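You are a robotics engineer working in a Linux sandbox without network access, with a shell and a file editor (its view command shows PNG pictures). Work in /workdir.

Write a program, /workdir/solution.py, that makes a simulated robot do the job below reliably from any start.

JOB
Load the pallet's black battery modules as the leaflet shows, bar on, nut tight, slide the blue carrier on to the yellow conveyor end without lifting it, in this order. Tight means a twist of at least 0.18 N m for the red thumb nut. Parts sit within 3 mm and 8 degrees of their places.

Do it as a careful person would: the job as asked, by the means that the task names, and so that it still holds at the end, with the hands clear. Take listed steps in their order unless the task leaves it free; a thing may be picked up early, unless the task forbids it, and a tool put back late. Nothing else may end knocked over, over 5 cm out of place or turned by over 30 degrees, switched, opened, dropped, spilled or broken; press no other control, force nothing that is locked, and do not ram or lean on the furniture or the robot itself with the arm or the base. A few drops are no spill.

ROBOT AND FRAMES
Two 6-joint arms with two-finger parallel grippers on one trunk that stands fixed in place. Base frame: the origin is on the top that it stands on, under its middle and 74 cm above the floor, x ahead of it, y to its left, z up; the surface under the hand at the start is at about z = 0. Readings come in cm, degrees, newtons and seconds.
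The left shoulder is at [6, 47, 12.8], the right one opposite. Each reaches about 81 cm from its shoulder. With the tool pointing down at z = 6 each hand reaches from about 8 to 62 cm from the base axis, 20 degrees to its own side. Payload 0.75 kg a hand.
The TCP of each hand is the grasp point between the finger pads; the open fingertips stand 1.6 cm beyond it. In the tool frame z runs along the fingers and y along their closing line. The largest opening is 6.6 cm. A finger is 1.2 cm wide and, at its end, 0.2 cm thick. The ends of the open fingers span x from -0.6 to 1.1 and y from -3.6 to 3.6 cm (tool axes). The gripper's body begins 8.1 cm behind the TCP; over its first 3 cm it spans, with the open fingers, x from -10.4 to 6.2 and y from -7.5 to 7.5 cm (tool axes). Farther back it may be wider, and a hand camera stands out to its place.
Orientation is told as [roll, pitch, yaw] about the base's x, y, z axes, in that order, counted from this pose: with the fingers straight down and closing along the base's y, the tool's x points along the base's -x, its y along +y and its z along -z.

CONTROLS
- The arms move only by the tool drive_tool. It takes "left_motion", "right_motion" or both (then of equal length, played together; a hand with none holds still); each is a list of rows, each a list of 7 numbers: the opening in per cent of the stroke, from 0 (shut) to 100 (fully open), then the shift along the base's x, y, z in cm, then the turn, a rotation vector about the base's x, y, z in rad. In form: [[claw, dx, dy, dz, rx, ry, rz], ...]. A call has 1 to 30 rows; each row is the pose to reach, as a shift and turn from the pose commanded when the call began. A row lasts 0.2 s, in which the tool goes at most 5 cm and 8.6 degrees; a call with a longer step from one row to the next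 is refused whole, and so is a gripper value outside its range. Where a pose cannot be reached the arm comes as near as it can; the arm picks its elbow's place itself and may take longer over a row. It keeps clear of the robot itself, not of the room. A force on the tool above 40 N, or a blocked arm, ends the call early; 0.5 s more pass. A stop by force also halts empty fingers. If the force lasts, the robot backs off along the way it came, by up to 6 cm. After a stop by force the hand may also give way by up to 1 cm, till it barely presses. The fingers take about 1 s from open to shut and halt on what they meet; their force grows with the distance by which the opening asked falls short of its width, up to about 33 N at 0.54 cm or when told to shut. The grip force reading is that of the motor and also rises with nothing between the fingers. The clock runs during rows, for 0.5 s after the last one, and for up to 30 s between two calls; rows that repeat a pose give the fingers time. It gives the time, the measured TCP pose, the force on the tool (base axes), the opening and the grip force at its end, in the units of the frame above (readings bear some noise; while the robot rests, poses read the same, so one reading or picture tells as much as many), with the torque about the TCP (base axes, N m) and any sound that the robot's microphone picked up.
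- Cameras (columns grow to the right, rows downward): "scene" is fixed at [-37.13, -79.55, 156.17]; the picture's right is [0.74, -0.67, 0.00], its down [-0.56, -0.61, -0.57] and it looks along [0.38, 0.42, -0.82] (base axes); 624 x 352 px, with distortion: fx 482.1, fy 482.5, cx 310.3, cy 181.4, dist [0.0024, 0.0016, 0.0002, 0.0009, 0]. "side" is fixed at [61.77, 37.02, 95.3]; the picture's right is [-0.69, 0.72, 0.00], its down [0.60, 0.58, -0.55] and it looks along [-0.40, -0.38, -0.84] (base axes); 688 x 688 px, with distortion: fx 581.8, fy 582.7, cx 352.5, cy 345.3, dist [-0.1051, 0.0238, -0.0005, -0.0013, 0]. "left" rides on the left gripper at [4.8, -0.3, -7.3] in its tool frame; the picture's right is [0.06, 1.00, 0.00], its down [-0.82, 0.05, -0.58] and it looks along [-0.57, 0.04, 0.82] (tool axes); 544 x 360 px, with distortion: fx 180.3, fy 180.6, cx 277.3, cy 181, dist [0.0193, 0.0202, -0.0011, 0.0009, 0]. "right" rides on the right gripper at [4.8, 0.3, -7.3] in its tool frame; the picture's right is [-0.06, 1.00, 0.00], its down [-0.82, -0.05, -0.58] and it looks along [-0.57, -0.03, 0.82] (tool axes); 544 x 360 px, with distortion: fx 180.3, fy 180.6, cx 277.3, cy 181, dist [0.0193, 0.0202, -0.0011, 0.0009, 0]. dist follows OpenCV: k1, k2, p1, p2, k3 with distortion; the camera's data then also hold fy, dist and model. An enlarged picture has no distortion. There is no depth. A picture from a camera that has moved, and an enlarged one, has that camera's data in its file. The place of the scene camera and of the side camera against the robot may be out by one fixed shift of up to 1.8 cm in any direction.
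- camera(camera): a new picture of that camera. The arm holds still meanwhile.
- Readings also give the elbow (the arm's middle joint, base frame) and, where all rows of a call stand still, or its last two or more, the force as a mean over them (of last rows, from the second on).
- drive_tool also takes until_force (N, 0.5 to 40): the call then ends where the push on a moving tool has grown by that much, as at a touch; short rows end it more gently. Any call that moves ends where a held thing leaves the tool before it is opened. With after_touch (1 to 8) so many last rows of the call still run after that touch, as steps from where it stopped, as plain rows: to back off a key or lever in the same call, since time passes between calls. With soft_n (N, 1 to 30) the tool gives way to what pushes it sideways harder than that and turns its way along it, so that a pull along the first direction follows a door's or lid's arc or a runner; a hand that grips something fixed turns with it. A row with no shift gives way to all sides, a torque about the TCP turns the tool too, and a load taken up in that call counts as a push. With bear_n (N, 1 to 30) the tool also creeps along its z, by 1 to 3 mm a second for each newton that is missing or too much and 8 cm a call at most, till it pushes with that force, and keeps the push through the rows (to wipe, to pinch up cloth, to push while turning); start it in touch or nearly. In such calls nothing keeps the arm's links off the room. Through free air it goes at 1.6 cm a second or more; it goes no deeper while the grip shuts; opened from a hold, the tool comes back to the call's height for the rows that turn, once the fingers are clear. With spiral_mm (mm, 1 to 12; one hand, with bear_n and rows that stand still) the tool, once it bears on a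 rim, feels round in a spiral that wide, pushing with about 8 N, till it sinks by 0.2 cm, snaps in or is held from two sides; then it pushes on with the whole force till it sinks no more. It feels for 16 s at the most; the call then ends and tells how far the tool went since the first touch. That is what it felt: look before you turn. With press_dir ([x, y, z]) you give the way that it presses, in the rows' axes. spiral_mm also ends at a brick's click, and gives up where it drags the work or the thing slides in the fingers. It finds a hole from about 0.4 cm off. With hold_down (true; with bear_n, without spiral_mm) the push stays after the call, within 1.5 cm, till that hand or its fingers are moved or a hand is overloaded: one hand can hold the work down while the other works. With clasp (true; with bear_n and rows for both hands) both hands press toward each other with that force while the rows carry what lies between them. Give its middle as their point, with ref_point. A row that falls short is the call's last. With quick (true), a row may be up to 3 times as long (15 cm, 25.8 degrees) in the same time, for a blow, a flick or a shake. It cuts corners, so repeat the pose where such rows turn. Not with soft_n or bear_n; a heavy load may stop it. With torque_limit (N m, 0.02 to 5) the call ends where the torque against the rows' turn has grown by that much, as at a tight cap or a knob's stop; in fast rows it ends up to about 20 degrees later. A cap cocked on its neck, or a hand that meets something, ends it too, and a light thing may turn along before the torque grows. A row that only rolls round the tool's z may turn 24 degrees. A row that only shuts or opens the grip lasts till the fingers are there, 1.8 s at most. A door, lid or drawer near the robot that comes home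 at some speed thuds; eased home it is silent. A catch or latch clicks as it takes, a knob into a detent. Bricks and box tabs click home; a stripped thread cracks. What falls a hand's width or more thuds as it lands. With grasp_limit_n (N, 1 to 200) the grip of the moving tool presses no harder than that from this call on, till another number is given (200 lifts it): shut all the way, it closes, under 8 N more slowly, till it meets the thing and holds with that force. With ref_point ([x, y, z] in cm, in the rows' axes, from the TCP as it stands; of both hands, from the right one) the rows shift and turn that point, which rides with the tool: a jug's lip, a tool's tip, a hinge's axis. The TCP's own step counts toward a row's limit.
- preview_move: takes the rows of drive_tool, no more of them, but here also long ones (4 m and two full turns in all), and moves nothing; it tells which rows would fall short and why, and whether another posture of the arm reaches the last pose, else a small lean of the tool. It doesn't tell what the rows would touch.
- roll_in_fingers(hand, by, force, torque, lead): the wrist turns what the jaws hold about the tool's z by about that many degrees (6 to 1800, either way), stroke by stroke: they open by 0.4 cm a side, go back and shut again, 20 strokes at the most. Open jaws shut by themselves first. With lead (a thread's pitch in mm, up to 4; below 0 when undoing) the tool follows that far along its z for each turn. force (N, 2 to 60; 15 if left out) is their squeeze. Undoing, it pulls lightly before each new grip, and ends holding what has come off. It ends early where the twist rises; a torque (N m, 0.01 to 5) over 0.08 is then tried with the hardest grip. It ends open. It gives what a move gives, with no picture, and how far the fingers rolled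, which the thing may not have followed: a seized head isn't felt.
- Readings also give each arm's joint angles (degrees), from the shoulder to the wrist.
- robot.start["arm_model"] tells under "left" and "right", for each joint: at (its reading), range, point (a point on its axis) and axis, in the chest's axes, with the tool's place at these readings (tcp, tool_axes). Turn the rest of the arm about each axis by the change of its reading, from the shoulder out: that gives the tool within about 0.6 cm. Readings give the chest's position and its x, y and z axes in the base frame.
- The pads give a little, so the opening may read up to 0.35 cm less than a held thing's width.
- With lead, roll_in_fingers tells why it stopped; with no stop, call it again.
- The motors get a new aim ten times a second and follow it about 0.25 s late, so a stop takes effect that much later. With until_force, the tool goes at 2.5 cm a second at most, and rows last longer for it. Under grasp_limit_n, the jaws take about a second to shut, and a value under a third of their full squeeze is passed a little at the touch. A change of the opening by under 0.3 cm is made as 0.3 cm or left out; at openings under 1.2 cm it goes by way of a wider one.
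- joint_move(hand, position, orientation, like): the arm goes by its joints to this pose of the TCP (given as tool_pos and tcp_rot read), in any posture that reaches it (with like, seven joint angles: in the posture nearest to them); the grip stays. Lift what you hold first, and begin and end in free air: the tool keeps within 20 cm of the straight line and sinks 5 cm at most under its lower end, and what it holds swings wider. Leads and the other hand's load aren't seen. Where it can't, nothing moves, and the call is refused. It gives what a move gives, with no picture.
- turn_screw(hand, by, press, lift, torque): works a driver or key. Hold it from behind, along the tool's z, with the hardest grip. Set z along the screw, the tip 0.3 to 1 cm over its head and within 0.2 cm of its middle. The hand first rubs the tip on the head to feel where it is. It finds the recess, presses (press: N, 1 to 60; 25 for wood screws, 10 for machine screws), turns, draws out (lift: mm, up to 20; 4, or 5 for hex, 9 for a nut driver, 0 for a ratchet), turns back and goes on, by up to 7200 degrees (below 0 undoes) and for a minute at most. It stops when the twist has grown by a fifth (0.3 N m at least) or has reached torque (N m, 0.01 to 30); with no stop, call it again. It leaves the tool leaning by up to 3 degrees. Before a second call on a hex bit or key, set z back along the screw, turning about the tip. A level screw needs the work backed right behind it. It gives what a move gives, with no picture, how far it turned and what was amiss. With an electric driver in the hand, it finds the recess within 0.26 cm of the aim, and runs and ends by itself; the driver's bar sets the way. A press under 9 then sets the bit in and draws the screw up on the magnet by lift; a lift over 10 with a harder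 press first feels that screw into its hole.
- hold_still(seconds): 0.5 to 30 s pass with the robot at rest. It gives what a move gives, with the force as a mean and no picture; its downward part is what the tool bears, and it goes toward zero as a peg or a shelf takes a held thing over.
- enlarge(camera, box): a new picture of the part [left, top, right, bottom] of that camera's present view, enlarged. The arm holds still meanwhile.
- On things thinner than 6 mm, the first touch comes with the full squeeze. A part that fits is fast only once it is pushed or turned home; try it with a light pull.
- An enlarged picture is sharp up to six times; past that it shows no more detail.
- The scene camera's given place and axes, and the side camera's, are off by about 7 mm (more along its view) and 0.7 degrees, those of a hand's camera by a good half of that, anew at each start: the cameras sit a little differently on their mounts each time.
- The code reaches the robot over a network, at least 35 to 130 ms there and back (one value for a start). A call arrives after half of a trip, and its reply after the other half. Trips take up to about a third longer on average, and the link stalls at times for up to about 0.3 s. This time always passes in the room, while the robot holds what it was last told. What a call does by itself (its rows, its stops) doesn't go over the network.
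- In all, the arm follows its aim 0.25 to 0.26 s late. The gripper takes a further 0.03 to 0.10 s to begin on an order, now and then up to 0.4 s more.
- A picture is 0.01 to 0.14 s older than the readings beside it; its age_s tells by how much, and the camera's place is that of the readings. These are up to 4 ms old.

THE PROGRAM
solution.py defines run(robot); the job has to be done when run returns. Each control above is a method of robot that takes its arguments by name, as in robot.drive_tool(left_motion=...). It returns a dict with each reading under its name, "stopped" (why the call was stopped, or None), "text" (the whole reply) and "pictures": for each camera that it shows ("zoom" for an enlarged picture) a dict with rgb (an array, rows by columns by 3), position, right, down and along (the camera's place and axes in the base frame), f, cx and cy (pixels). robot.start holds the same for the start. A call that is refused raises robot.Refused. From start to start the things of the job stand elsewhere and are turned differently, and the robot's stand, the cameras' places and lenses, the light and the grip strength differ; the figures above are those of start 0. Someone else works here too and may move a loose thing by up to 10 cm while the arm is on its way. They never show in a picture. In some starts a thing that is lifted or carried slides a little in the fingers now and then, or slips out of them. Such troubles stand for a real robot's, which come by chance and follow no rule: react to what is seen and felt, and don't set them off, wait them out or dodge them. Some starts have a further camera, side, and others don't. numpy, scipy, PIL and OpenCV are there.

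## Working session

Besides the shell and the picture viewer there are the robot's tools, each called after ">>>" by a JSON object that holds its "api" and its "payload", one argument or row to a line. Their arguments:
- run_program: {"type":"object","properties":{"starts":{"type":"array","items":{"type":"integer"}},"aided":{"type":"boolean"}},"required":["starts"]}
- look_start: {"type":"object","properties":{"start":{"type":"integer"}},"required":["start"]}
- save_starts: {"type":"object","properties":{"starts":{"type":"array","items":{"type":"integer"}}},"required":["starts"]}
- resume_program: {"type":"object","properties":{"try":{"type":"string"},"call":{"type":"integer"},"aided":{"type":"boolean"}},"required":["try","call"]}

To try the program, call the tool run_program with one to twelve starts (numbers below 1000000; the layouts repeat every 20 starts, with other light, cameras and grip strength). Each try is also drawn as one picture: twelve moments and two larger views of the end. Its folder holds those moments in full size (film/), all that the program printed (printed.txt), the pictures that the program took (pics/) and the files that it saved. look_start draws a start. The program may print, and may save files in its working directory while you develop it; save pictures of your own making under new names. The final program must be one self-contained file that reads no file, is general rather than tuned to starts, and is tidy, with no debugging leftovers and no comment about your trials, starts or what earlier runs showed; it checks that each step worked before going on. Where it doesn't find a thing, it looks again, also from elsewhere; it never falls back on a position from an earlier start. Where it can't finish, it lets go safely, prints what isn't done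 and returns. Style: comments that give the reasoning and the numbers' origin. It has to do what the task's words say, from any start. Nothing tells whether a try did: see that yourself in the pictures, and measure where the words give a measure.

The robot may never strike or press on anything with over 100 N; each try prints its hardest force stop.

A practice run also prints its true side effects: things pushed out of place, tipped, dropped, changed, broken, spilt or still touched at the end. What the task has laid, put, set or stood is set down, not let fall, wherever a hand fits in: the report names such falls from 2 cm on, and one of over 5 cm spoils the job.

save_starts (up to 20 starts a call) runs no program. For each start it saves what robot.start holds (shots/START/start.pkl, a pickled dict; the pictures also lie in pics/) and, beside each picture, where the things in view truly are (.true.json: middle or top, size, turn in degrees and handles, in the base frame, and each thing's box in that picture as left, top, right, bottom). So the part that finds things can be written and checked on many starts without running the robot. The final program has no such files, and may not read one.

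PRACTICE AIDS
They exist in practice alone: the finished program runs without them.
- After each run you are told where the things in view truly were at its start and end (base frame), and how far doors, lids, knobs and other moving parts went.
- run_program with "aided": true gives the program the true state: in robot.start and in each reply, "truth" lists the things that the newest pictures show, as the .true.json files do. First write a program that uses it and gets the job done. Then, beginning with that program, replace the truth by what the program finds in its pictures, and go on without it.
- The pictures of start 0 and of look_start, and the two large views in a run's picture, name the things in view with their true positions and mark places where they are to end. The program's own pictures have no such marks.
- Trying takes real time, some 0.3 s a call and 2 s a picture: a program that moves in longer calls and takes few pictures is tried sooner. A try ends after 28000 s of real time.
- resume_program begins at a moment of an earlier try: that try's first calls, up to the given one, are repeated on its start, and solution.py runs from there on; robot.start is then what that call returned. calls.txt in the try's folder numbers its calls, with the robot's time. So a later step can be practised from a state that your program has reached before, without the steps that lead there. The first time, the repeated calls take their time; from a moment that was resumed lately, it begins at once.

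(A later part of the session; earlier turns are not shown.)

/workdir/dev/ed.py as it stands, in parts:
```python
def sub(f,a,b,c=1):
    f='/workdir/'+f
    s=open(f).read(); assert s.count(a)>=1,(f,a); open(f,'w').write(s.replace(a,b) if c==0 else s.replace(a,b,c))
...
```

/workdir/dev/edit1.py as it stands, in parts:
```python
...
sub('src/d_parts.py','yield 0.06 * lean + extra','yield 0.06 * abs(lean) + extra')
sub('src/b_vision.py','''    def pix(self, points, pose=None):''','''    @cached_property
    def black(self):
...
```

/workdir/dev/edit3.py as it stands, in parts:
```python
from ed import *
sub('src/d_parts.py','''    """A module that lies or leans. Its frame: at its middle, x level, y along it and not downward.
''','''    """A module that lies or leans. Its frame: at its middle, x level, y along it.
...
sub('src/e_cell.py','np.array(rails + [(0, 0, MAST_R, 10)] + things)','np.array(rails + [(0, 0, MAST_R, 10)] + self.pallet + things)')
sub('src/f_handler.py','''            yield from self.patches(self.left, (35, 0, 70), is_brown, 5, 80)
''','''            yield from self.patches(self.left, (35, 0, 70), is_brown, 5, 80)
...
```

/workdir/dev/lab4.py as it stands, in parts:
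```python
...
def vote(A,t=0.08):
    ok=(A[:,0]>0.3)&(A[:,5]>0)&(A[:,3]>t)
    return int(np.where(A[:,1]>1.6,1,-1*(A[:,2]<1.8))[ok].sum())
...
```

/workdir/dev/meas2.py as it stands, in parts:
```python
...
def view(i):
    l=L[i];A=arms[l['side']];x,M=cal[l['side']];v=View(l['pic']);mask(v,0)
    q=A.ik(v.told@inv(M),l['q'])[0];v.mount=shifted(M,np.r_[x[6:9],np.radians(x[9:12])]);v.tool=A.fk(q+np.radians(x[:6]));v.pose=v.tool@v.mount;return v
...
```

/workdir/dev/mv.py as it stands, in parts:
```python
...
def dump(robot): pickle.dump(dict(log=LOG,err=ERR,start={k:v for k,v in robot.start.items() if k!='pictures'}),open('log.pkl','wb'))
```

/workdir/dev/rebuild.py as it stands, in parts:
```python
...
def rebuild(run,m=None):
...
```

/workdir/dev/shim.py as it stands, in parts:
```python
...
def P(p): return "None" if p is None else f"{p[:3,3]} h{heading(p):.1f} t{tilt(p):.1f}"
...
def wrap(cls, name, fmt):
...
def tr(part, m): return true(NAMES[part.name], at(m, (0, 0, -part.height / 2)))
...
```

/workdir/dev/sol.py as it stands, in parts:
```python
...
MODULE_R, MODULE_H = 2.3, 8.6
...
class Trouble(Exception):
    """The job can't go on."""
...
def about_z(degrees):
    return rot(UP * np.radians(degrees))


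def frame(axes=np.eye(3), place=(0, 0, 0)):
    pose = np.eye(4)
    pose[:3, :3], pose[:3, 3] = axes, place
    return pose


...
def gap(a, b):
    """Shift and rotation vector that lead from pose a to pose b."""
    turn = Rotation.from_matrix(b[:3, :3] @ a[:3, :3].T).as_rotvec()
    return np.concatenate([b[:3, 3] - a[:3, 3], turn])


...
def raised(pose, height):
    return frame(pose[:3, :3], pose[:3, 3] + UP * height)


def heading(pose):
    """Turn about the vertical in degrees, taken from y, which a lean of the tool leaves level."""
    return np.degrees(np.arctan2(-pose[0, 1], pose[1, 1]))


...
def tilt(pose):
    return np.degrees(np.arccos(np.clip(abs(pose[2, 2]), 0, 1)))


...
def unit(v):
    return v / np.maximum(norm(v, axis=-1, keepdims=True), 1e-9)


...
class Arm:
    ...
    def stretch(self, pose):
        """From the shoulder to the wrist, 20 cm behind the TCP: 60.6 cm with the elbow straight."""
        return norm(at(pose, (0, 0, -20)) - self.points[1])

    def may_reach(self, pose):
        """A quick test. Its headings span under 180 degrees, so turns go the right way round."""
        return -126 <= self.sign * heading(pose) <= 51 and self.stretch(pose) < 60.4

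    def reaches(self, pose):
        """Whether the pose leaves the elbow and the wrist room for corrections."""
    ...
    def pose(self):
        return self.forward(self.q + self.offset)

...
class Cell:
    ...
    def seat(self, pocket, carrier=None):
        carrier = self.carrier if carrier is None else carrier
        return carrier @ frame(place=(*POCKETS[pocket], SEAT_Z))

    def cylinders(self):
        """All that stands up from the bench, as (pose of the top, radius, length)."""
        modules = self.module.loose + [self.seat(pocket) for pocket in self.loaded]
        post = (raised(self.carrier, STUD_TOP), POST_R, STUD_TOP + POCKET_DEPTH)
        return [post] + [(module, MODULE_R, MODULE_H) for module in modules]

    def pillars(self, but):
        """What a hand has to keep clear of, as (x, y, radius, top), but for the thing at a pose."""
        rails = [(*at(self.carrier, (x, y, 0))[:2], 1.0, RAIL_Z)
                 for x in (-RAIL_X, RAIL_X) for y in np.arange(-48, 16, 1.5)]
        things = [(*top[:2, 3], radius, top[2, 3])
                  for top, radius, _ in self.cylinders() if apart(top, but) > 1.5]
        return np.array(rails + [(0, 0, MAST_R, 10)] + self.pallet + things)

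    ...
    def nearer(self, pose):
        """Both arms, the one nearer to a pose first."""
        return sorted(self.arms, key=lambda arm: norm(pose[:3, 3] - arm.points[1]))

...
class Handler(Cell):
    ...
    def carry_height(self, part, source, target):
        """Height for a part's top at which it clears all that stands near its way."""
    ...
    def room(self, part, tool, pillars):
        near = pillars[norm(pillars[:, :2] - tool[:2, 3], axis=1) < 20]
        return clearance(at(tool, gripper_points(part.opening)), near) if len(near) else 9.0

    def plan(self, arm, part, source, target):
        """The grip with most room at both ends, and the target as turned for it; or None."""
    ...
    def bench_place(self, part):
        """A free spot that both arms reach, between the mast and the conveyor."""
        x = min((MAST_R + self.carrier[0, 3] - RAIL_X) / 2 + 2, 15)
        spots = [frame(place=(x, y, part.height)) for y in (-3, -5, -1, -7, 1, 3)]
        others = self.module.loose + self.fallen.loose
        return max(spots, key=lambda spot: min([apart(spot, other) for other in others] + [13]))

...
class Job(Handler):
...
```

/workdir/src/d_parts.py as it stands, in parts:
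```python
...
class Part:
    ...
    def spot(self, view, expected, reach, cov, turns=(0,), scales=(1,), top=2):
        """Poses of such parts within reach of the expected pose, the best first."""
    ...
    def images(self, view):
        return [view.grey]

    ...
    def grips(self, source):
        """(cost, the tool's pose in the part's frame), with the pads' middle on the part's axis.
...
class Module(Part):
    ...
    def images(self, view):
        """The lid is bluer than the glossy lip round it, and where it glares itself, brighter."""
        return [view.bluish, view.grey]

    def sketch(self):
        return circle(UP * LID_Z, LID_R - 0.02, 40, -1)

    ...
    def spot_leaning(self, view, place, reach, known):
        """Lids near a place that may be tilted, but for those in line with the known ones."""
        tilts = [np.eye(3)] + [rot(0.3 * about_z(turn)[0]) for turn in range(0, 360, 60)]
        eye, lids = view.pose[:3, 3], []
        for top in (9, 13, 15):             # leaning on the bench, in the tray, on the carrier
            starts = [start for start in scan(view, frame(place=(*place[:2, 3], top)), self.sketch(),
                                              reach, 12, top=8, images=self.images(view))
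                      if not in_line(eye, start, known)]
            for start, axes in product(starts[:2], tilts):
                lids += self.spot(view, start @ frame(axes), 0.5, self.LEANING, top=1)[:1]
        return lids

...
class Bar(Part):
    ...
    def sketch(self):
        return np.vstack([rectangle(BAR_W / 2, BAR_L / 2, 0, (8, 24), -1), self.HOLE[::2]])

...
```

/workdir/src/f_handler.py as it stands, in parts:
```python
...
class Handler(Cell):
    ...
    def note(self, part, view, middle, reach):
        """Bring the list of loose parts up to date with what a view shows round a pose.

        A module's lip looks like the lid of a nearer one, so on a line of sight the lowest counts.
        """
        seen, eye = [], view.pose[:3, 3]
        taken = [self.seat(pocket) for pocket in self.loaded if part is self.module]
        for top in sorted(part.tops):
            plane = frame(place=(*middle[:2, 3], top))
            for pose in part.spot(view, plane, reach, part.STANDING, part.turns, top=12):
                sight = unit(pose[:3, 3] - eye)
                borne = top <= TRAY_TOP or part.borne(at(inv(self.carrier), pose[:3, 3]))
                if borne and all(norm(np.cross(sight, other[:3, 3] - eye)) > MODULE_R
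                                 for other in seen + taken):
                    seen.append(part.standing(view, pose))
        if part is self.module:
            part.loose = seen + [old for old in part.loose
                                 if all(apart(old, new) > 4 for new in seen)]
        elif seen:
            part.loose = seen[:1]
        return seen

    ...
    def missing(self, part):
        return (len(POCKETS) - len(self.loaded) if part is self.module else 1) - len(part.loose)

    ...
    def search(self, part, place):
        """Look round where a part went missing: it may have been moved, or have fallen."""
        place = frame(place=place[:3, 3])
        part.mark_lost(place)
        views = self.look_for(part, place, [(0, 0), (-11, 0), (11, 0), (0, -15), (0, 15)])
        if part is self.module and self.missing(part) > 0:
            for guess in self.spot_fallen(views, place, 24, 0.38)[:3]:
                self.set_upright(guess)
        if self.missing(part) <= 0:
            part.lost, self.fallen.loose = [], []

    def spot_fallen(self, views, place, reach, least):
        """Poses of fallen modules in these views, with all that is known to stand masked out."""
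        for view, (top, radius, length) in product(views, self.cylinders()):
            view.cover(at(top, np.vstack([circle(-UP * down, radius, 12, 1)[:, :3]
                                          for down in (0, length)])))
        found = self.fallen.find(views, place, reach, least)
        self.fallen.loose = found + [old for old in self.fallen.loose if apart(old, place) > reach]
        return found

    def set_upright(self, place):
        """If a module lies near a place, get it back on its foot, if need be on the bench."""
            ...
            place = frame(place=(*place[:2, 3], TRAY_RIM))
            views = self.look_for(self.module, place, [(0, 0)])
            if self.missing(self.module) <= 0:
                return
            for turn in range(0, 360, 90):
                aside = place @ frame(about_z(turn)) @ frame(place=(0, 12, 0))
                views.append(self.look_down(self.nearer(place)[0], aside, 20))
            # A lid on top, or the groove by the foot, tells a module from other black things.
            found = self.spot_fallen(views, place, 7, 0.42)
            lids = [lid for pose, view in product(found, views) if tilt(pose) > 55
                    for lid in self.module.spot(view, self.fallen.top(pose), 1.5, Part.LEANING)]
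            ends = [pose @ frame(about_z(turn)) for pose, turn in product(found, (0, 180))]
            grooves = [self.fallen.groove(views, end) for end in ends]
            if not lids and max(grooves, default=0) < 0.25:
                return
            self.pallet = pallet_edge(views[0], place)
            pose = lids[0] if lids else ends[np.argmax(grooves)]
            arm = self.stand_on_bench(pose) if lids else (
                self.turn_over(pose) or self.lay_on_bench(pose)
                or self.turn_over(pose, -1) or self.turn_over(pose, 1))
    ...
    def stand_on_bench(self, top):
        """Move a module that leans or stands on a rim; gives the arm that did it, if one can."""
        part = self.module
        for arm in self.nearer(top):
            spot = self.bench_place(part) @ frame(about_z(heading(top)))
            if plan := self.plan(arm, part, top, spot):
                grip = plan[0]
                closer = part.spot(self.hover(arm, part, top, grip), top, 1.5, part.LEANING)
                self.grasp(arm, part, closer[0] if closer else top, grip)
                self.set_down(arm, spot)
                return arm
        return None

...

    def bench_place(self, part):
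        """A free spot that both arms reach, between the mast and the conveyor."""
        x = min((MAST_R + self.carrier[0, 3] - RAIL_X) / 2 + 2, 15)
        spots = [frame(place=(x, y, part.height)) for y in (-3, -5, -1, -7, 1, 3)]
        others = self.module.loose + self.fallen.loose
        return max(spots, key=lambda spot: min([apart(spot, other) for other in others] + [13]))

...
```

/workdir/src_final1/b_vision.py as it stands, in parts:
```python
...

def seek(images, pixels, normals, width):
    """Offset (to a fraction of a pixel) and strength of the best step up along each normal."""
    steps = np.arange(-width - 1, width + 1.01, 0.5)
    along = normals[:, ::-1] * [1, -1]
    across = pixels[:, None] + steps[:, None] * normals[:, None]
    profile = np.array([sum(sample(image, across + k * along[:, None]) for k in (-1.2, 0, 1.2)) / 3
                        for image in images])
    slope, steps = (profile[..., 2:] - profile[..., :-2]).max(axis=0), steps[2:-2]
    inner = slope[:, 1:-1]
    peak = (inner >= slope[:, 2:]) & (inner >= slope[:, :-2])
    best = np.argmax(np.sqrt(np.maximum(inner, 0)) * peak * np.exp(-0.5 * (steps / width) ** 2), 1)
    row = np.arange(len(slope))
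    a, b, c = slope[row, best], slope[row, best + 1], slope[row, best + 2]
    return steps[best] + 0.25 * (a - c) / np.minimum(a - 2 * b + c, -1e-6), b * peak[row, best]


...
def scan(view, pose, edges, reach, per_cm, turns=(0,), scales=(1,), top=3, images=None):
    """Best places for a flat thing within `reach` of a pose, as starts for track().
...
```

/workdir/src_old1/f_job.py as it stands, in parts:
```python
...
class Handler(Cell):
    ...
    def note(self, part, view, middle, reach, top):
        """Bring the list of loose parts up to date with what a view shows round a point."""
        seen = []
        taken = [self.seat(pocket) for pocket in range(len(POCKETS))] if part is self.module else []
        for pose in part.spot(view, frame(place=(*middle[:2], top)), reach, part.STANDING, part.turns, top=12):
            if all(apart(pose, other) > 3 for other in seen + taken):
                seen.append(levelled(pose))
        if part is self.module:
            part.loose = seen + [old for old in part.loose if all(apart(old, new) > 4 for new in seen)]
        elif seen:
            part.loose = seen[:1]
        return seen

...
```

```bash
cd /workdir && cat > /tmp/e.py <<'EOF'
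import sys; sys.path.insert(0,'dev')
from ed import *
sub('src/d_parts.py','''            starts = [start for start in scan(view, frame(place=(*place[:2, 3], top)), self.sketch(),
                                              reach, 12, top=8, images=self.images(view))
                      if not in_line(eye, start, known)]
''','''            plane = frame(place=(*place[:2, 3], top))
            starts = scan(view, plane, self.sketch(), reach, 12, top=8, images=self.images(view))
            starts = [start for start in starts if not in_line(view, start, known)]
''')
sub('src/d_parts.py','''        eye, lids = view.pose[:3, 3], []
        for top in (9, 13, 15): ''','''        lids = []
        for top in (9, 13, 15): ''')
sub('src/b_vision.py','''def seek(images, pixels, normals, width):''','''def in_line(view, pose, tops):
    """Whether the line of sight through a pose passes through one of these modules' tops."""
    sight = unit(pose[:3, 3] - view.pose[:3, 3])
    return any(norm(np.cross(sight, top[:3, 3] - view.pose[:3, 3])) < MODULE_R for top in tops)


def seek(images, pixels, normals, width):''')
sub('src/f_handler.py','''        seen, eye = [], view.pose[:3, 3]
        taken''','''        seen = []
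        taken''')
sub('src/f_handler.py','''                sight = unit(pose[:3, 3] - eye)
''','')
sub('src/f_handler.py','''                if borne and all(norm(np.cross(sight, other[:3, 3] - eye)) > MODULE_R
                                 for other in seen + taken):
''','''                if borne and not in_line(view, pose, seen + taken):
''')
sub('src/f_handler.py','''            for guess in self.spot_fallen(views, place, 24, 0.38)[:3]:
                self.set_upright(guess)
''','''            leaning = self.spot_leaning(views, place, 14)
            for guess in leaning + self.spot_fallen(views, place, 24, 0.38)[:3]:
                self.set_upright(guess)
''')
sub('src/f_handler.py','''    def spot_fallen(self, views, place, reach, least):''','''    def spot_leaning(self, views, place, reach):
        """A list of at most one tilted module: the lid on which most views agree, two at least."""
        known = [top for top, radius, _ in self.cylinders() if radius == MODULE_R]
        lids = [self.module.spot_leaning(view, place, reach, known) for view in views]
        votes = [(sum(any(norm(gap(lid, other)[:3]) < 0.45 for other in seen) for seen in lids), lid)
                 for lid in chain(*lids)]
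        return [lid for count, lid in sorted(votes, key=lambda vote: -vote[0])[:1] if count > 1]

    def spot_fallen(self, views, place, reach, least):''')
sub('src/f_handler.py','''            found = self.spot_fallen(views, place, 7, 0.42)
            lids = [lid for pose, view in product(found, views) if tilt(pose) > 55
                    for lid in self.module.spot(view, self.fallen.top(pose), 1.5, Part.LEANING)]
''','''            lids, found = self.spot_leaning(views, place, 7), self.spot_fallen(views, place, 7, 0.5)
''')
EOF
python3 /tmp/e.py; grep -n "LEANING\|fallen.top" src/*.py; awk 'length>100{print FILENAME": "FNR}' src/*.py; cat dev/shim.py; cat dev/rebuild.py; ls runs 2>/dev/null | tail -5; ls
```

```text
src/d_parts.py:74:    LEANING = spread(0.5, 0.8, 7, 5)        # with one edge in a pocket it leans by up to 20 degrees
src/d_parts.py:108:                lids += self.spot(view, start @ frame(axes), 0.5, self.LEANING, top=1)[:1]
src/f_handler.py:132:                closer = part.spot(self.hover(arm, part, top, grip), top, 1.5, part.LEANING)
src/f_handler.py: 83


# ======================= DEV SHIM =======================
import pickle, traceback, functools
np.set_printoptions(precision=2, suppress=True, linewidth=200)
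LOG, CALLS, TRUTH, VIEWS = [], [], [], []
def say(*a): LOG.append(f"[{len(CALLS):3d}] " + " ".join(str(x) for x in a))
def P(p): return "None" if p is None else f"{p[:3,3]} h{heading(p):.1f} t{tilt(p):.1f}"
def true(name, near):
    c = [t for t in TRUTH if name in t["name"]]
    if not c: return ""
    t = min(c, key=lambda t: norm(np.array(t["centre"]) - near))
    return f"| err {near - np.array(t['centre'])} trueyaw {t['yaw']+90:.0f} tilt {t['tilt']}"
class Rec:
    def __init__(s, robot):
        s.r, s.start, s.Refused = robot, robot.start, robot.Refused
    def __getattr__(s, name):
        def call(**k):
            try: rep = getattr(s.r, name)(**k)
            except s.Refused as e:
                CALLS.append((name, k, str(e))); say("REFUSED", name, e); raise
            CALLS.append((name, k, dict(rep)))
            th = rep.get("truth")
            if th is not None and rep.get("pictures"): TRUTH[:] = th
            if rep.get("stopped"): say("STOPPED", name, rep["stopped"])
            txt = rep.get("text", "")
            for ln in txt.split("\n"):
                if False and not ln.startswith(("left_", "right_", "chest", "truth", "t:")) or "sound" in ln.lower() or "heard" in ln.lower(): say("   text:", ln[:300])
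            return rep
        return call
def wrap(cls, name, fmt):
    if not hasattr(cls, name): return
    f = getattr(cls, name)
    @functools.wraps(f)
    def g(s, *a, **k):
        FITS.clear()
        r = f(s, *a, **k)
        try:
            m = fmt(s, r, *a, **k)
            if m: say(name, m)
        except Exception as e: say(name, "fmt error", repr(e))
        return r
    setattr(cls, name, g)
FITS = []
_track = track
def track(view, expected, cov, edges, *a, **k):
    f = _track(view, expected, cov, edges, *a, **k); FITS.append(f); KEEP and VIEWS.append((len(CALLS), view, f, edges)); return f
def FS(): return " ".join(f"{f.count}/{f.share:.2f}" for f in FITS[:8])
def mv(s, r, *w, **k):
    e = gap(w[-1], s.pose)
    return f"{s.side[0]} t={s.reply['t']:.0f} to {P(w[-1])} err {e[:3]} {np.degrees(norm(e[3:])):.1f}deg F{np.array(s.reply[s.side+'_ft_force'])} w{s.width}"
wrap(Arm, "move", mv)
wrap(Arm, "roll", lambda s, r, d, **k: f"{d:.0f} t={s.reply['t']:.0f} wrist {s.wrist:.0f} F{np.array(s.reply[s.side+'_ft_force'])} T{s.reply[s.side+'_torque'][2]} w{s.width}")
wrap(Arm, "renew_command", lambda s, r: f"{s.side[0]} unsure {s.unsure} slack {np.degrees(s.slack)}")
wrap(Arm, "grip", lambda s, r, o, **k: f"{s.side[0]} {o:.1f} -> {s.width} f{s.reply[s.side+'_finger_force']}")
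wrap(Cell, "sight_carrier", lambda s, r, arm, *a: FS() + " " + (P(arm.pose @ arm.mount @ r[2]) if r else "None"))
wrap(Cell, "sight_fingers", lambda s, r, arm: f"{r[0]:.2f} {gap(np.eye(4), arm.told_mount @ r[1])}")
wrap(Cell, "get_ready", lambda s, r: P(s.carrier) + true("carrier", s.carrier[:3,3] + (0,0,3.3)) + "".join(f"\n   {np.degrees(a.offset)} {gap(a.told_mount, a.mount)[:3]} {np.degrees(gap(a.told_mount, a.mount)[3:])}" for a in s.arms))
wrap(Cell, "see_carrier", lambda s, r, *a, **k: FS() + " " + P(r) + (true("carrier", r[:3,3] + (0,0,3.3)) if r is not None else ""))
NAMES = {"module": "module", "bar": "hold-down bar", "nut": "nut"}
def tr(part, m): return true(NAMES[part.name], at(m, (0, 0, -part.height / 2)))
wrap(Handler, "note", lambda s, r, part, *a, **k: part.name + " " + FS() + "".join("\n        " + P(m) + tr(part, m) for m in r))
_sh = Handler.see_held
def see_held(s, arm, *a, **k):
    ih = arm.in_hand; FITS.clear()
    v = _sh(s, arm, *a, **k)
    g = gap(ih, arm.in_hand); p = arm.pose @ arm.in_hand
    say("see_held", arm.held.name, FS(), "None" if ih is arm.in_hand else P(p) + f" inhand {arm.in_hand[:3,3]} d{g[:3]} {np.degrees(g[3:]).round(1)}", tr(arm.held, p))
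    return v
Handler.see_held = see_held
wrap(Cell, "see_stud", lambda s, r, *a, **k: FS() + f" {r} " + P(s.carrier) + true("carrier", s.carrier[:3,3] + (0,0,3.3)))
wrap(Cell, "find_again", lambda s, r, *a, **k: FS() + " " + P(s.carrier) + true("carrier", s.carrier[:3,3] + (0,0,3.3)))
wrap(Job, "follow_nut", lambda s, r, *a, **k: FS() + " " + P(s.carrier) + true("carrier", s.carrier[:3,3] + (0,0,3.3)))
wrap(Job, "see_nut", lambda s, r, *a, **k: FS() + " " + P(r) + tr(s.nut, r))
wrap(Fallen, "groove", lambda s, r, *a: f"{r:.2f}")
wrap(Handler, "turn_over", lambda s, r, l, side=0: f"{side} " + (P(r.pose) if r else "None"))
wrap(Handler, "lay_on_bench", lambda s, r, *a: P(r.pose) if r else "None")
wrap(Fallen, "refine", lambda s, r, *a: r[0] > 0.35 and f"{r[0]:.2f} " + P(r[1]) + true("module", r[1][:3, 3]))
wrap(Fallen, "find", lambda s, r, *a: f"{len(a[0])} views:" + "".join("\n        " + P(p) for p in r))
wrap(Job, "find_end", lambda s, r, *a, **k: FS() + " " + P(r))
wrap(Job, "check_module", lambda s, r, p, v: FS() + f" {p} {p in s.loaded}")
_print = print
def print(*a): say("PRINT", *a); _print(*a)
_run = run
KEEP = True
def run(robot, save=True):
    global KEEP; KEEP = not save
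    try: _run(Rec(robot))
    except Exception: say(traceback.format_exc()); print(traceback.format_exc()[-900:])
    if save:
        open("log.txt", "w").write("\n".join(LOG) + "\n")
        pickle.dump((dict(robot.start), CALLS), open("calls.pkl", "wb"))
"""Rebuild a shim-less run's state from its pictures. from rebuild import *"""
import sys,glob,json,pickle,copy,base64,zlib,cv2,numpy as np
sys.path.insert(0,'/workdir/dev')
from rp import load,grid,draw
def pictures(run):
    d=glob.glob(f'/workdir/runs/{run}*')[0]
    C=[l.split() for l in open(d+'/calls.txt')]; C=[int(c[0]) for c in C if c[3] in('camera','enlarge')]
    P=sorted(p for p in glob.glob(d+'/pics/*.png') if '/000_' not in p)
    out={}
    for c,p in zip(C,P):
        j=json.load(open(p[:-3]+'json')); j['rgb']=cv2.imread(p)[...,::-1].copy(); out[c]=j
    return out
def rebuild(run,m=None):
    m=m or load(); PICS=pictures(run); order=sorted(PICS)
    start=pickle.load(open(f"/workdir/shots/{run.split('start')[1]}/start.pkl",'rb'))
    class R: pass
    r=R(); r.start=start; r.Refused=KeyError
    S=type('S',(),{})(); S.k=0
    def look(arm,points=None,margin=12,widest=340,past_fingers=True,call=None):
        if call is None: call=order[S.k]; S.k+=1
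        pic=PICS[call]; pose=m.told_pose(pic)@np.linalg.inv(arm.told_mount)
        out=pose[:2,3]-arm.points[1,:2]; waist=-arm.sign*np.degrees(np.arctan2(out[1],out[0]))
        arm.q,miss=arm.inverse(pose,np.clip(np.radians([waist,15,70,0,95,waist+arm.sign*m.heading(pose)]),*arm.limits.T))
        view=m.View(pic,arm.pose@arm.mount)
        for side in (-1,1) if past_fingers else (): view.cover(m.at(arm.pose,m.finger_points(arm.width,side,7.2)))
        return view
    keep=m.Arm.look,m.Cell.travel
    m.Arm.look=look; m.Cell.travel=lambda *a:None
    job=m.Job(r); job.get_ready()
    return m,job,PICS,look,start
def write_state(job,start,step='load_modules',**extra):
    def plain(o,skip): return {k:copy.deepcopy(v) for k,v in vars(o).items() if k not in skip}
    snap=dict(arms=[{k:getattr(a,k) for k in('offset','mount')} for a in job.arms],job=dict(carrier=job.carrier,loaded=job.loaded),loose=[p.loose for p in (job.module,job.bar,job.nut)])
    st={k:v for k,v in start.items() if k not in('pictures','truth','text')}
    st['pictures']={n:{k:(v if k!='rgb' else np.asarray(v).shape) for k,v in p.items()} for n,p in start['pictures'].items()}
    snap['start']=st
    blob=base64.b64encode(zlib.compress(pickle.dumps(snap))).decode()
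    open('/workdir/dev/state.py','w').write(f'''

import base64, zlib
SNAP = pickle.loads(zlib.decompress(base64.b64decode({blob!r})))
_init = Job.__init__
def init(s, robot):
    now = robot.start
    st = dict(SNAP["start"]); st["pictures"] = {{n: dict(p, rgb=np.zeros(p["rgb"])) for n, p in st["pictures"].items()}}
    robot.start = st
    _init(s, robot)
    for arm, d in zip(s.arms, SNAP["arms"]):
        vars(arm).update(d)
        if "t" in now: arm.read(now); arm.command = arm.q + arm.sag(arm.q) / 2; arm.opening = arm.width
    vars(s).update(SNAP["job"])
    for p, l in zip((s.module, s.bar, s.nut), SNAP["loose"]): p.loose = l
Job.__init__ = init
for name in ("get_ready", "load_modules", "fit_bar", "fit_nut", "send_off"):
    if name == {step!r}: break
    setattr(Job, name, lambda s: None)
''')
037_start202
037_start203
037_start204
039_start200
040_start200
__pycache__
build.sh
dev
mont.py
pics
runs
shots
solution.py
src
src_final1
src_ok024
src_ok030
src_old1
src_pre_tidy
start0
tools_summary.py
v
```

```bash
cd /workdir && cat > /tmp/e.py <<'EOF'
import sys; sys.path.insert(0,'dev')
from ed import *
sub('src/f_handler.py','''        votes = [(sum(any(norm(gap(lid, other)[:3]) < 0.45 for other in seen) for seen in lids), lid)
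                 for lid in chain(*lids)]
        return [lid for count, lid in sorted(votes, key=lambda vote: -vote[0])[:1] if count > 1]
''','''
        def votes(lid):
            return sum(any(norm(gap(lid, other)[:3]) < 0.45 for other in seen) for seen in lids)

        return [lid for lid in sorted(chain(*lids), key=votes)[-1:] if votes(lid) > 1]
''')
EOF
python3 /tmp/e.py
cat > dev/exp_t.py <<'EOF'

_lm = Job.load_modules
def t(s):
    s.right.opening = s.left.opening = 5.5
    s.search(s.module, s.seat(6))
    if s.missing(s.module) > 0: raise Trouble("experiment: still missing")
    _lm(s)
Job.load_modules = t
EOF
cat > dev/guard.py <<'EOF'

_p2, NM = print, [0]
def print(*a):
    _p2(*a)
    if str(a[0]).startswith("The ") and ": " in str(a[0]):
        NM[0] += 1
        if NM[0] > 2: raise RuntimeError("experiment: too many mishaps")
wrap(Handler, "spot_leaning", lambda s, r, *a: " ".join(P(p) + f" {p[:2,2]}" + tr(s.module, p) for p in r) or "none")
wrap(Handler, "stand_on_bench", lambda s, r, *a: P(r.pose) if r else "None")
EOF
./build.sh dev/shim.py dev/state.py dev/exp_t.py dev/guard.py; awk 'length>100{print FILENAME": "FNR}' src/*.py
```

```text
(no output)
```

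>>> {"api": "resume_program", "payload": {
  "try": "037_start200",
  "call": 198,
  "aided": true
}}

```text
start 200: the program ran to its end; ended at 367 s after 29 calls; force stops 0; side effects: none; picture: runs/041_start200/film.png
truly, at the start (base frame, cm): compact battery module middle [40.2, 34.3, 8.3], turned -109.0 degrees; compact battery module middle [40.0, 27.5, 8.3], turned -60.0 degrees; compact battery module middle [39.5, 20.8, 8.3], turned -128.0 degrees; compact battery module middle [39.2, 14.0, 8.3], turned -95.0 degrees; compact battery module middle [31.2, 34.6, 8.3], turned -78.0 degrees; compact battery module middle [30.9, 27.8, 8.3], turned -87.0 degrees; compact battery module middle [30.8, 21.1, 8.3], turned -109.0 degrees; compact battery module middle [30.6, 14.2, 8.3], turned -119.0 degrees; hold-down bar middle [42.7, -28.5, 5.5], turned -83.0 degrees; red thumb nut middle [44.7, -44.9, 5.7], turned -83.0 degrees; blue carrier middle [27.5, -10.2, 10.4], turned -90.0 degrees; conveyor roller middle [27.5, -24.3, 3.0], turned to 0.0 degrees (shut 0.0, open 360.0); shallow cardboard tray middle [35.3, 24.3, 5.0], turned -92.0 degrees; conveyor roller middle [27.5, -29.3, 3.0], turned to 0.0 degrees (shut 0.0, open 360.0); quarter pallet middle [35.3, 24.3, 1.8], turned -92.0 degrees; conveyor roller middle [27.5, -34.4, 3.0], turned to 0.0 degrees (shut 0.0, open 360.0)
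truly, at the end (base frame, cm): compact battery module middle [40.2, 34.3, 8.3], turned -109.0 degrees; compact battery module middle [23.6, -13.4, 9.7], turned -90.0 degrees; compact battery module middle [31.5, -0.2, 9.7], turned -90.0 degrees; compact battery module middle [31.6, -13.3, 9.7], turned -90.0 degrees; compact battery module middle [24.1, -7.8, 10.2], turned -83.0 degrees; compact battery module middle [23.5, -20.0, 9.7], turned -90.0 degrees; compact battery module middle [31.6, -6.8, 9.7], turned -90.0 degrees; compact battery module middle [31.6, -20.0, 9.7], turned -90.0 degrees; hold-down bar middle [42.7, -28.5, 5.5], turned -83.0 degrees; red thumb nut middle [44.7, -44.9, 5.7], turned -83.0 degrees; blue carrier middle [27.5, -10.0, 10.4], turned -90.0 degrees; conveyor roller middle [27.5, -39.4, 3.0], turned to 0.0 degrees (shut 0.0, open 360.0); conveyor roller middle [27.5, -44.5, 3.0], turned to 0.0 degrees (shut 0.0, open 360.0); conveyor roller middle [27.5, -34.4, 3.0], turned to 0.0 degrees (shut 0.0, open 360.0); conveyor roller middle [27.5, -49.5, 3.0], turned to 0.0 degrees (shut 0.0, open 360.0); conveyor roller middle [27.5, -29.3, 3.0], turned to 0.0 degrees (shut 0.0, open 360.0)
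truly, parts that move: conveyor roller turns from 0 (shut) to 360 (open) degrees: 0 at the start, 0 to 0 on the way, 0 at the end; conveyor roller turns from 0 (shut) to 360 (open) degrees: 0 at the start, 0 to 0 on the way, 0 at the end; conveyor roller turns from 0 (shut) to 360 (open) degrees: 0 at the start, 0 to 0 on the way, 0 at the end; conveyor roller turns from 0 (shut) to 360 (open) degrees: 0 at the start, 0 to 0 on the way, 0 at the end; conveyor roller turns from 0 (shut) to 360 (open) degrees: 0 at the start, 0 to 0 on the way, 0 at the end; conveyor roller turns from 0 (shut) to 360 (open) degrees: 0 at the start, 0 to 0 on the way, 0 at the end; conveyor roller turns from 0 (shut) to 360 (open) degrees: 20.2 at the start, 20.2 to 20.2 on the way, 20.2 at the end
Stopped: a module is stuck on the carrier. Not done: loading the modules, putting the bar on, tightening the nut, sliding the carrier.
```

```bash
cd /workdir && cat runs/041_start200/log.txt | cut -c1-260
```

```text
[  1] move r t=315 to [23.28 -7.45 29.07] h-0.2 t1.2 err [-0.    0.02  0.01] 0.0deg F[-2.  -6.3 -3.9] w6.6
[  2] renew_command r unsure False slack [-0.02  0.35  0.25 -0.   -0.06 -0.02]
[  3] move r t=316 to [23.   -7.3  29.83] h-0.0 t0.0 err [ 0.03  0.08 -0.43] 0.7deg F[ 0.  -0.7 -3.4] w6.6
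[  4] note module 38/0.53 34/0.47 46/0.64 35/0.49 34/0.47 26/0.36 42/0.58 28/0.39
[  5] move r t=319 to [13.   -7.3  29.83] h-0.0 t0.0 err [ 0.11  0.03 -0.12] 0.5deg F[2.3 5.9 4.1] w6.6
[  6] note module 52/0.72 36/0.50 42/0.58 30/0.42 33/0.46 25/0.35 40/0.56 32/0.44
[  7] move r t=321 to [32.01 -7.3  30.32] h-0.0 t6.0 err [ 0.03  0.2  -0.33] 0.5deg F[-4.8 -7.4 -6. ] w6.6
[  8] note module 40/0.56 31/0.43 38/0.53 32/0.44 41/0.57 36/0.50 45/0.62 36/0.50
[  9] move r t=324 to [ 23.   -22.3   29.83] h-0.0 t0.0 err [-0.1  -0.07 -0.14] 0.3deg F[2.  3.2 2.8] w6.6
[ 10] note module 27/0.38 29/0.40 21/0.29 43/0.60 35/0.49 37/0.51 26/0.36 20/0.28
[ 11] move r t=326 to [ 24.98 -40.99  27.  ] h-0.0 t0.0 err [-0.2   0.09  0.01] 0.2deg F[2.5 1.7 2.3] w6.6
[ 12] move l t=328 to [24.77 41.28 27.24] h-0.1 t0.6 err [-0.06  0.07  0.07] 0.2deg F[ 0.7 -0.4 -1.7] w6.6
[ 13] renew_command l unsure False slack [-0.12  0.28  0.18  0.12 -0.2  -0.16]
[ 14] move l t=331 to [23.59  8.09 29.84] h-0.0 t0.0 err [-0.    0.01 -0.42] 0.4deg F[-1.6  6.  -4.9] w6.6
[ 15] note module 43/0.60 30/0.42 41/0.57 28/0.39 37/0.51 30/0.42 22/0.31 45/0.62
[ 15] spot_leaning [24.89 -9.16 14.23] h6.7 t20.6 [ 0.16 -0.31]| err [ 0.11 -0.01  0.01] trueyaw 7 tilt 20
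[ 15] refine 0.60 [24.2  -7.93  9.91] h-147.2 t73.2| err [ 0.1  -0.13 -0.29] trueyaw 7 tilt 20
[ 15] refine 0.47 [24.77 -9.25  6.03] h29.5 t36.5| err [ 0.67 -1.45 -4.17] trueyaw 7 tilt 20
[ 15] refine 0.50 [24.6  -8.98  9.27] h-156.1 t45.9| err [ 0.5  -1.18 -0.93] trueyaw 7 tilt 20
[ 15] refine 0.43 [24.75 -9.09 11.51] h21.7 t65.7| err [ 0.65 -1.29  1.31] trueyaw 7 tilt 20
[ 15] refine 0.41 [25.75 -8.27  7.47] h-123.5 t7.3| err [ 1.65 -0.47 -2.73] trueyaw 7 tilt 20
[ 15] refine 0.39 [ 37.53 -20.57   2.97] h114.9 t69.1| err [ 5.93 -0.57 -6.73] trueyaw 0 tilt 0
[ 15] refine 0.46 [24.72 -9.57  5.  ] h22.0 t35.7| err [ 0.62 -1.77 -5.2 ] trueyaw 7 tilt 20
[ 15] refine 0.39 [26.86 -9.42 13.16] h-115.5 t16.2| err [ 2.76 -1.62  2.96] trueyaw 7 tilt 20
[ 15] refine 0.43 [23.19 -7.68 10.06] h137.9 t75.0| err [-0.91  0.12 -0.14] trueyaw 7 tilt 20
[ 15] find 5 views:
        [24.2  -7.93  9.91] h-147.2 t73.2
        [ 37.53 -20.57   2.97] h114.9 t69.1
[ 16] move l t=339 to [24.98 41.01 27.  ] h-0.0 t0.0 err [-0.22  0.11  0.17] 0.1deg F[ 3.4 -1.5  2. ] w6.6
[ 17] move r t=342 to [24.35 -9.43 29.83] h-0.0 t0.0 err [-0.02 -0.03 -0.27] 0.5deg F[-2.9 -4.7 -4.7] w6.6
[ 18] note module 36/0.50 32/0.44 48/0.67 38/0.53 60/0.83 51/0.71 47/0.65 37/0.51
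[ 19] move r t=344 to [12.58 -0.4  32.21] h-0.0 t24.0 err [-0.    0.02 -0.23] 0.9deg F[ 0.5 -9.2 -6.2] w6.6
[ 21] move r t=348 to [ 13.16 -10.97  29.83] h90.0 t0.0 err [-0.   0.1 -0.2] 0.3deg F[0.3 4.9 2.2] w6.6
[ 23] move r t=352 to [ 23.07 -21.43  29.83] h-0.0 t0.0 err [-0.09 -0.07 -0.04] 0.2deg F[1.9 3.6 2.4] w6.6
[ 25] move r t=356 to [ 37.16 -13.7   30.32] h90.0 t6.0 err [-0.    0.06 -0.29] 0.3deg F[-5.9 -6.2 -5.3] w6.6
[ 26] spot_leaning [24.73 -9.24 14.15] h6.8 t18.9 [ 0.16 -0.28]| err [-0.05 -0.23 -0.12] trueyaw 7 tilt 20
[ 26] refine 0.45 [25.32 -7.38  3.99] h76.4 t62.7| err [ 1.22  0.42 -6.21] trueyaw 7 tilt 20
[ 26] refine 0.37 [23.75 -7.44  7.74] h95.3 t67.7| err [-0.35  0.36 -2.46] trueyaw 7 tilt 20
[ 26] refine 0.45 [ 25.18 -10.03  10.56] h27.7 t66.2| err [ 1.08 -2.23  0.36] trueyaw 7 tilt 20
[ 26] refine 0.36 [24.93 -9.45  6.  ] h161.5 t52.8| err [ 0.83 -1.65 -4.2 ] trueyaw 7 tilt 20
[ 26] refine 0.39 [26.03 -7.41  8.77] h-101.6 t40.1| err [ 1.93  0.39 -1.43] trueyaw 7 tilt 20
[ 26] refine 0.36 [ 25.53 -10.04   4.06] h175.3 t14.6| err [ 1.43 -2.24 -6.14] trueyaw 7 tilt 20
[ 26] refine 0.60 [24.24 -8.02 10.33] h-151.3 t71.7| err [ 0.14 -0.22  0.13] trueyaw 7 tilt 20
[ 26] refine 0.46 [26.86 -9.01 13.65] h-99.6 t25.7| err [ 2.76 -1.21  3.45] trueyaw 7 tilt 20
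[ 26] refine 0.37 [24.04 -9.81  7.66] h-174.3 t2.6| err [-0.06 -2.01 -2.54] trueyaw 7 tilt 20
[ 26] find 5 views:
        [24.24 -8.02 10.33] h-151.3 t71.7
[ 26] groove 0.00
[ 26] groove 0.00
[ 26] stand_on_bench None
[ 26] PRINT Stopped: a module is stuck on the carrier. Not done: loading the modules, putting the bar on, tightening the nut, sliding the carrier.
[ 27] grip l 6.6 -> 6.6 f0.1
[ 28] grip r 6.6 -> 6.6 f0.0
[ 29] move r t=367 to [ 24.98 -40.99  27.  ] h-0.0 t0.0 err [-0.1  -0.15 -0.16] 0.3deg F[2.6 0.9 3.1] w6.6
```

```bash
cd /workdir && cat dev/cov.py dev/rp.py; cat > dev/lean2.py <<'EOF'
from rebuild import *
import time,rp
from numpy.linalg import norm
m,job,PICS,look,start=rebuild('037_start200')
job.loaded=list(range(6)); job.module.loose=[m.frame(m.about_z(-19),(40.2,34.3,12.6))]
print(job.carrier[:3,3])
job.carrier[:2,3]=(27.55,-10.1)
z=m.unit(np.array([0.16,-0.28,0.946])); y=m.unit(np.cross(z,m.about_z(6.8)[:,0])); x=np.cross(y,z)
top=m.frame(np.c_[x,y,z],(24.73,-9.24,14.15))
part=job.module
pickle.dump((job.carrier,top),open('/tmp/l2.pkl','wb'))
pil=job.pillars(top)
for depth in (2.5,2.0,1.5):
  part.depths=(depth,)
  for arm in job.arms:
    spot=job.bench_place(part)@m.frame(m.about_z(m.heading(top)))
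    out=[]
    for cost,grip in part.grips(top):
        e=top@grip; r=job.room(part,e,pil)
        out.append((r,m.heading(e),m.tilt(e),cost,arm.may_reach(e),arm.may_reach(spot@grip),job.room(part,spot@grip,pil)))
    out.sort(reverse=True)
    print(depth,arm.side,job.plan(arm,part,top,spot) is not None)
    for o in [o for o in out if o[4] and o[5]][:4]: print('   ',np.round(np.array(o,float),2))
EOF
cd dev && OMP_NUM_THREADS=1 python3 lean2.py
```

```text
from rebuild import *
m,job,PICS,look,start=rebuild('037_start200')
from numpy.linalg import norm
def lean(k,d,foot):
    best=None
    for t in np.arange(0,20.1,1):
        ax=np.array([np.cos(d)*np.sin(np.radians(t)),np.sin(d)*np.sin(np.radians(t)),np.cos(np.radians(t))])
        f=m.at(job.carrier,(*m.POCKETS[k],-m.POCKET_DEPTH))+[-foot*np.cos(d),-foot*np.sin(d),2.1*np.sin(np.radians(t))]
        top=f+8.6*ax
        if any(norm(top[:2]-c[0][:2,3])<(c[1] if c[1]>1 else .6)+2.25 for c in job.cylinders()): break
        x=m.unit(np.cross((0,1,0),ax)); best=m.frame(np.c_[x,np.cross(ax,x),ax],top)
    return best
import itertools
for cx,cy in [(27.5,-10.2),(32.5,-15.2),(32.5,4.8)][int(sys.argv[1]):int(sys.argv[2])]:
    job.carrier=m.frame(place=(cx,cy,m.RIM_Z)); job.module.loose=[]
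    for k in range(8):
        job.loaded=list(range(k)); row=''
        for d in np.radians(np.arange(0,360,30)):
            top=lean(k,d,.25); spot=job.bench_place(job.module)
            ok=next((a.side[0] for a in job.nearer(top) if job.plan(a,job.module,top,spot)),None)
            if not ok:
                pil=job.pillars(top); ok='(%.1f)'%max(job.room(job.module,top@g,pil) for c,g in job.module.grips(top))
            row+=f' {ok}{m.tilt(top):.0f}'
        print(cx,cy,k,row,flush=True)
"""Replay a recorded run through the current code (with the shim). from rp import *"""
import pickle,sys,glob,types,cv2,numpy as np
sys.path.insert(0,'/workdir/dev')
from plot import grid
class End(BaseException): pass
def calls(run): return pickle.load(open(glob.glob(f'/workdir/runs/{run}*/calls.pkl')[0],'rb'))
def load(own=None):
    m=types.ModuleType('s')
    src=open(glob.glob(f'/workdir/runs/{own}*/solution.py')[0]).read() if own else open('/workdir/dev/sol.py').read()+open('/workdir/dev/shim.py').read()
    exec(compile(src,'sol','exec'),m.__dict__);return m
def replay(run,stop=10**9,own=False,m=None):
    start,C=calls(run);m=m or load(run if own else None)
    class Refused(Exception): pass
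    class Fake:
        def __init__(s): s.start,s.Refused,s.k=start,Refused,0
        def __getattr__(s,name):
            def call(**k):
                if s.k>=min(len(C),stop): raise End
                n,_,rep=C[s.k]
                if n!=name: print('diverged at',s.k,n,name); raise End
                s.k+=1
                if isinstance(rep,str): raise Refused(rep)
                return rep
            return call
    J=m.Job.__init__
    def init(s,*a): m.JOB=s;J(s,*a)
    m.Job.__init__=init
    try: m.run(Fake(),save=False)
    except End: pass
    return m
def pic(C,n):
    return np.asarray(list(C[n-1][2]['pictures'].values())[0]['rgb'])
def draw(m,v,pose,E,gamma=.7,col=(255,0,0),im=None):
    if im is None: im=(255*(v.rgb/255)**gamma*(0.7+0.3*v.free[...,None])).astype(np.uint8).copy()
    if pose is not None:
        for p in v.pix(m.at(pose,E[:,:3])): cv2.circle(im,(int(p[0]*16),int(p[1]*16)),10,col,-1,cv2.LINE_AA,4)
    return im
def show(m,ns,cols=3,gamma=.7,k=0):
    ims=[]
    for n in ns:
        V=[x for x in m.VIEWS if x[0]==n];im=None
        groups={}
        for _,v,f,E in V: groups.setdefault(round(float(np.abs(E[:,:2]).max())),[]).append((v,f,E))
        for g,col in zip(groups.values(),[(255,0,0),(0,255,0),(255,255,0),(255,0,255)]*3):
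            v,f,E=max(g,key=lambda x:x[1].count);im=draw(m,v,f.pose,E,gamma,col,im)
        cv2.putText(im,str(n),(5,20),0,.6,(255,255,0),2);ims.append(im)
    grid(ims,cols,rgb=True)
Calibrated on 10 pictures, with a misfit of 0.7 sigma.
[ 27.51 -10.35   7.05]
2.5 left False
    [  0.95 -63.89  11.28   1.8    1.     1.     1.18]
    [  0.91 -58.21  11.21   1.8    1.     1.     1.03]
    [  0.86 -63.89   5.36   1.44   1.     1.     1.4 ]
    [  0.8  -69.57  11.86   1.8    1.     1.     1.29]
2.5 right False
    [  0.43 116.11   1.46   1.08   1.     1.     1.35]
    [  0.37 121.79   1.07   1.08   1.     1.     1.47]
    [  0.27 110.43   3.21   1.08   1.     1.     1.23]
    [  0.22 -46.82  12.54   1.8    1.     1.     1.18]
2.0 left False
    [  1.04 -63.89  11.28   1.8    1.     1.     1.4 ]
    [  0.9  -69.57  11.86   1.8    1.     1.     1.39]
    [  0.75 -58.21  11.21   1.8    1.     1.     1.36]
    [  0.72 -75.28  12.86   1.8    1.     1.     1.35]
2.0 right False
    [  0.45 116.11   1.46   1.08   1.     1.     1.47]
    [  0.3  121.79   1.07   1.08   1.     1.     1.56]
    [  0.21 110.43   3.21   1.08   1.     1.     1.37]
    [  0.1  121.79   6.85   0.72   1.     1.     1.51]
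1.5 left False
    [  0.97 -69.57  11.86   1.8    1.     1.     1.58]
    [  0.89 -63.89  11.28   1.8    1.     1.     1.62]
    [  0.69 -75.28  12.86   1.8    1.     1.     1.5 ]
    [  0.59 -58.21  11.21   1.8    1.     1.     1.62]
1.5 right False
    [  0.4  116.11   1.46   1.08   1.     1.     1.65]
    [  0.23 121.79   1.07   1.08   1.     1.     1.65]
    [  0.16 110.43   3.21   1.08   1.     1.     1.55]
    [ 0.12 32.03 19.51  0.36  1.    1.    2.18]
```

```bash
cd /workdir && cat >> dev/lean2.py <<'EOF'
part.depths=(2.5,)
arm=job.right
H=job.carry_height(part,top,spot); print('H',H,spot[:3,3])
for cost,grip in part.grips(top):
    ends=[top@grip,spot@grip]; highs=[m.raised(e,H-p[2,3]) for e,p in zip(ends,(top,spot))]
    r=min(job.room(part,e,pil) for e in ends)
    if r>-0.1:
      for arm in job.arms:
        if arm.may_reach(ends[0]): print(arm.side,'%.2f h%.0f t%.0f'%(r,m.heading(ends[0]),m.tilt(ends[0])),[int(arm.may_reach(p)) for p in ends+highs],[int(arm.reaches(p)) for p in ends+highs],[round(arm.stretch(p),1) for p in ends+highs])
EOF
cd dev && OMP_NUM_THREADS=1 python3 lean2.py | sed -n '/^H/,$p'
```

```text
H 26.89 [14.27 -3.    8.6 ]
right 0.03 h105 t5 [1, 1, 1, 1] [1, 1, 1, 0] [np.float64(48.5), np.float64(53.0), np.float64(55.1), np.float64(60.3)]
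right 0.27 h110 t3 [1, 1, 1, 1] [1, 1, 1, 0] [np.float64(48.1), np.float64(52.7), np.float64(54.7), np.float64(60.1)]
right 0.43 h116 t1 [1, 1, 1, 1] [1, 1, 1, 0] [np.float64(47.6), np.float64(52.4), np.float64(54.3), np.float64(59.8)]
right 0.37 h122 t1 [1, 1, 1, 1] [1, 1, 1, 0] [np.float64(47.1), np.float64(52.0), np.float64(53.8), np.float64(59.5)]
right -0.03 h26 t23 [1, 1, 1, 1] [1, 1, 1, 1] [np.float64(47.2), np.float64(49.8), np.float64(53.5), np.float64(57.7)]
right 0.11 h116 t7 [1, 1, 1, 1] [1, 1, 1, 1] [np.float64(46.3), np.float64(50.8), np.float64(53.2), np.float64(58.6)]
right 0.13 h122 t7 [1, 1, 1, 1] [1, 1, 1, 1] [np.float64(46.0), np.float64(50.5), np.float64(52.9), np.float64(58.4)]
right -0.10 h122 t13 [1, 1, 1, 1] [1, 1, 1, 1] [np.float64(44.8), np.float64(48.9), np.float64(51.8), np.float64(57.1)]
left 0.34 h-81 t9 [1, 1, 0, 1] [0, 1, 0, 1] [np.float64(60.4), np.float64(44.2), np.float64(65.8), np.float64(52.6)]
left 0.55 h-75 t8 [1, 1, 0, 1] [0, 1, 0, 1] [np.float64(60.3), np.float64(44.2), np.float64(65.7), np.float64(52.6)]
left 0.71 h-70 t6 [1, 1, 0, 1] [0, 1, 0, 1] [np.float64(60.3), np.float64(44.3), np.float64(65.7), np.float64(52.7)]
left 0.86 h-64 t5 [1, 1, 0, 1] [0, 1, 0, 1] [np.float64(60.4), np.float64(44.5), np.float64(65.8), np.float64(52.9)]
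right -0.03 h-47 t7 [1, 1, 1, 1] [1, 1, 1, 0] [np.float64(46.4), np.float64(51.9), np.float64(53.3), np.float64(59.2)]
left 0.02 h-93 t18 [1, 1, 0, 1] [1, 1, 0, 1] [np.float64(58.8), np.float64(42.4), np.float64(64.2), np.float64(50.7)]
left 0.21 h-87 t16 [1, 1, 0, 1] [1, 1, 0, 1] [np.float64(58.5), np.float64(42.1), np.float64(63.9), np.float64(50.5)]
left 0.45 h-81 t14 [1, 1, 0, 1] [1, 1, 0, 1] [np.float64(58.2), np.float64(42.0), np.float64(63.7), np.float64(50.4)]
left 0.59 h-75 t13 [1, 1, 0, 1] [1, 1, 0, 1] [np.float64(58.1), np.float64(42.0), np.float64(63.6), np.float64(50.4)]
left 0.80 h-70 t12 [1, 1, 0, 1] [1, 1, 0, 1] [np.float64(58.1), np.float64(42.1), np.float64(63.6), np.float64(50.5)]
left 0.95 h-64 t11 [1, 1, 0, 1] [1, 1, 0, 1] [np.float64(58.2), np.float64(42.4), np.float64(63.7), np.float64(50.7)]
left 0.91 h-58 t11 [1, 1, 0, 1] [1, 1, 0, 1] [np.float64(58.4), np.float64(42.8), np.float64(63.9), np.float64(51.1)]
left 0.57 h-53 t12 [1, 1, 0, 1] [1, 1, 0, 1] [np.float64(58.7), np.float64(43.4), np.float64(64.2), np.float64(51.5)]
left 0.22 h-47 t13 [1, 1, 0, 1] [1, 1, 0, 1] [np.float64(59.1), np.float64(44.0), np.float64(64.5), np.float64(52.1)]
right 0.22 h-47 t13 [1, 1, 1, 1] [1, 1, 1, 0] [np.float64(47.2), np.float64(53.1), np.float64(53.9), np.float64(59.9)]
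```

```bash
cd /workdir && cat > /tmp/e.py <<'EOF'
import sys; sys.path.insert(0,'dev')
from ed import *
sub('src/f_handler.py','''        for arm in self.nearer(top):
            spot = self.bench_place(part) @ frame(about_z(heading(top)))
''','''        for arm, aside in product(self.nearer(top), (0, 7)):
            spot = self.bench_place(part, arm.sign * aside) @ frame(about_z(heading(top)))
''')
sub('src/f_handler.py','''    def bench_place(self, part):
        """A free spot that both arms reach, between the mast and the conveyor."""''','''    def bench_place(self, part, aside=0):
        """A free spot between the mast and the conveyor: for both arms, or aside toward one."""''')
sub('src/f_handler.py','''frame(place=(x, y, part.height)) for y in (-3, -5, -1, -7, 1, 3)]''','''frame(place=(x, y + aside, part.height)) for y in (-3, -5, -1, -7, 1, 3)]''')
EOF
python3 /tmp/e.py; ./build.sh dev/shim.py dev/state.py dev/exp_t.py dev/guard.py; awk 'length>100{print FILENAME": "FNR}' src/*.py
```

```text
(no output)
```

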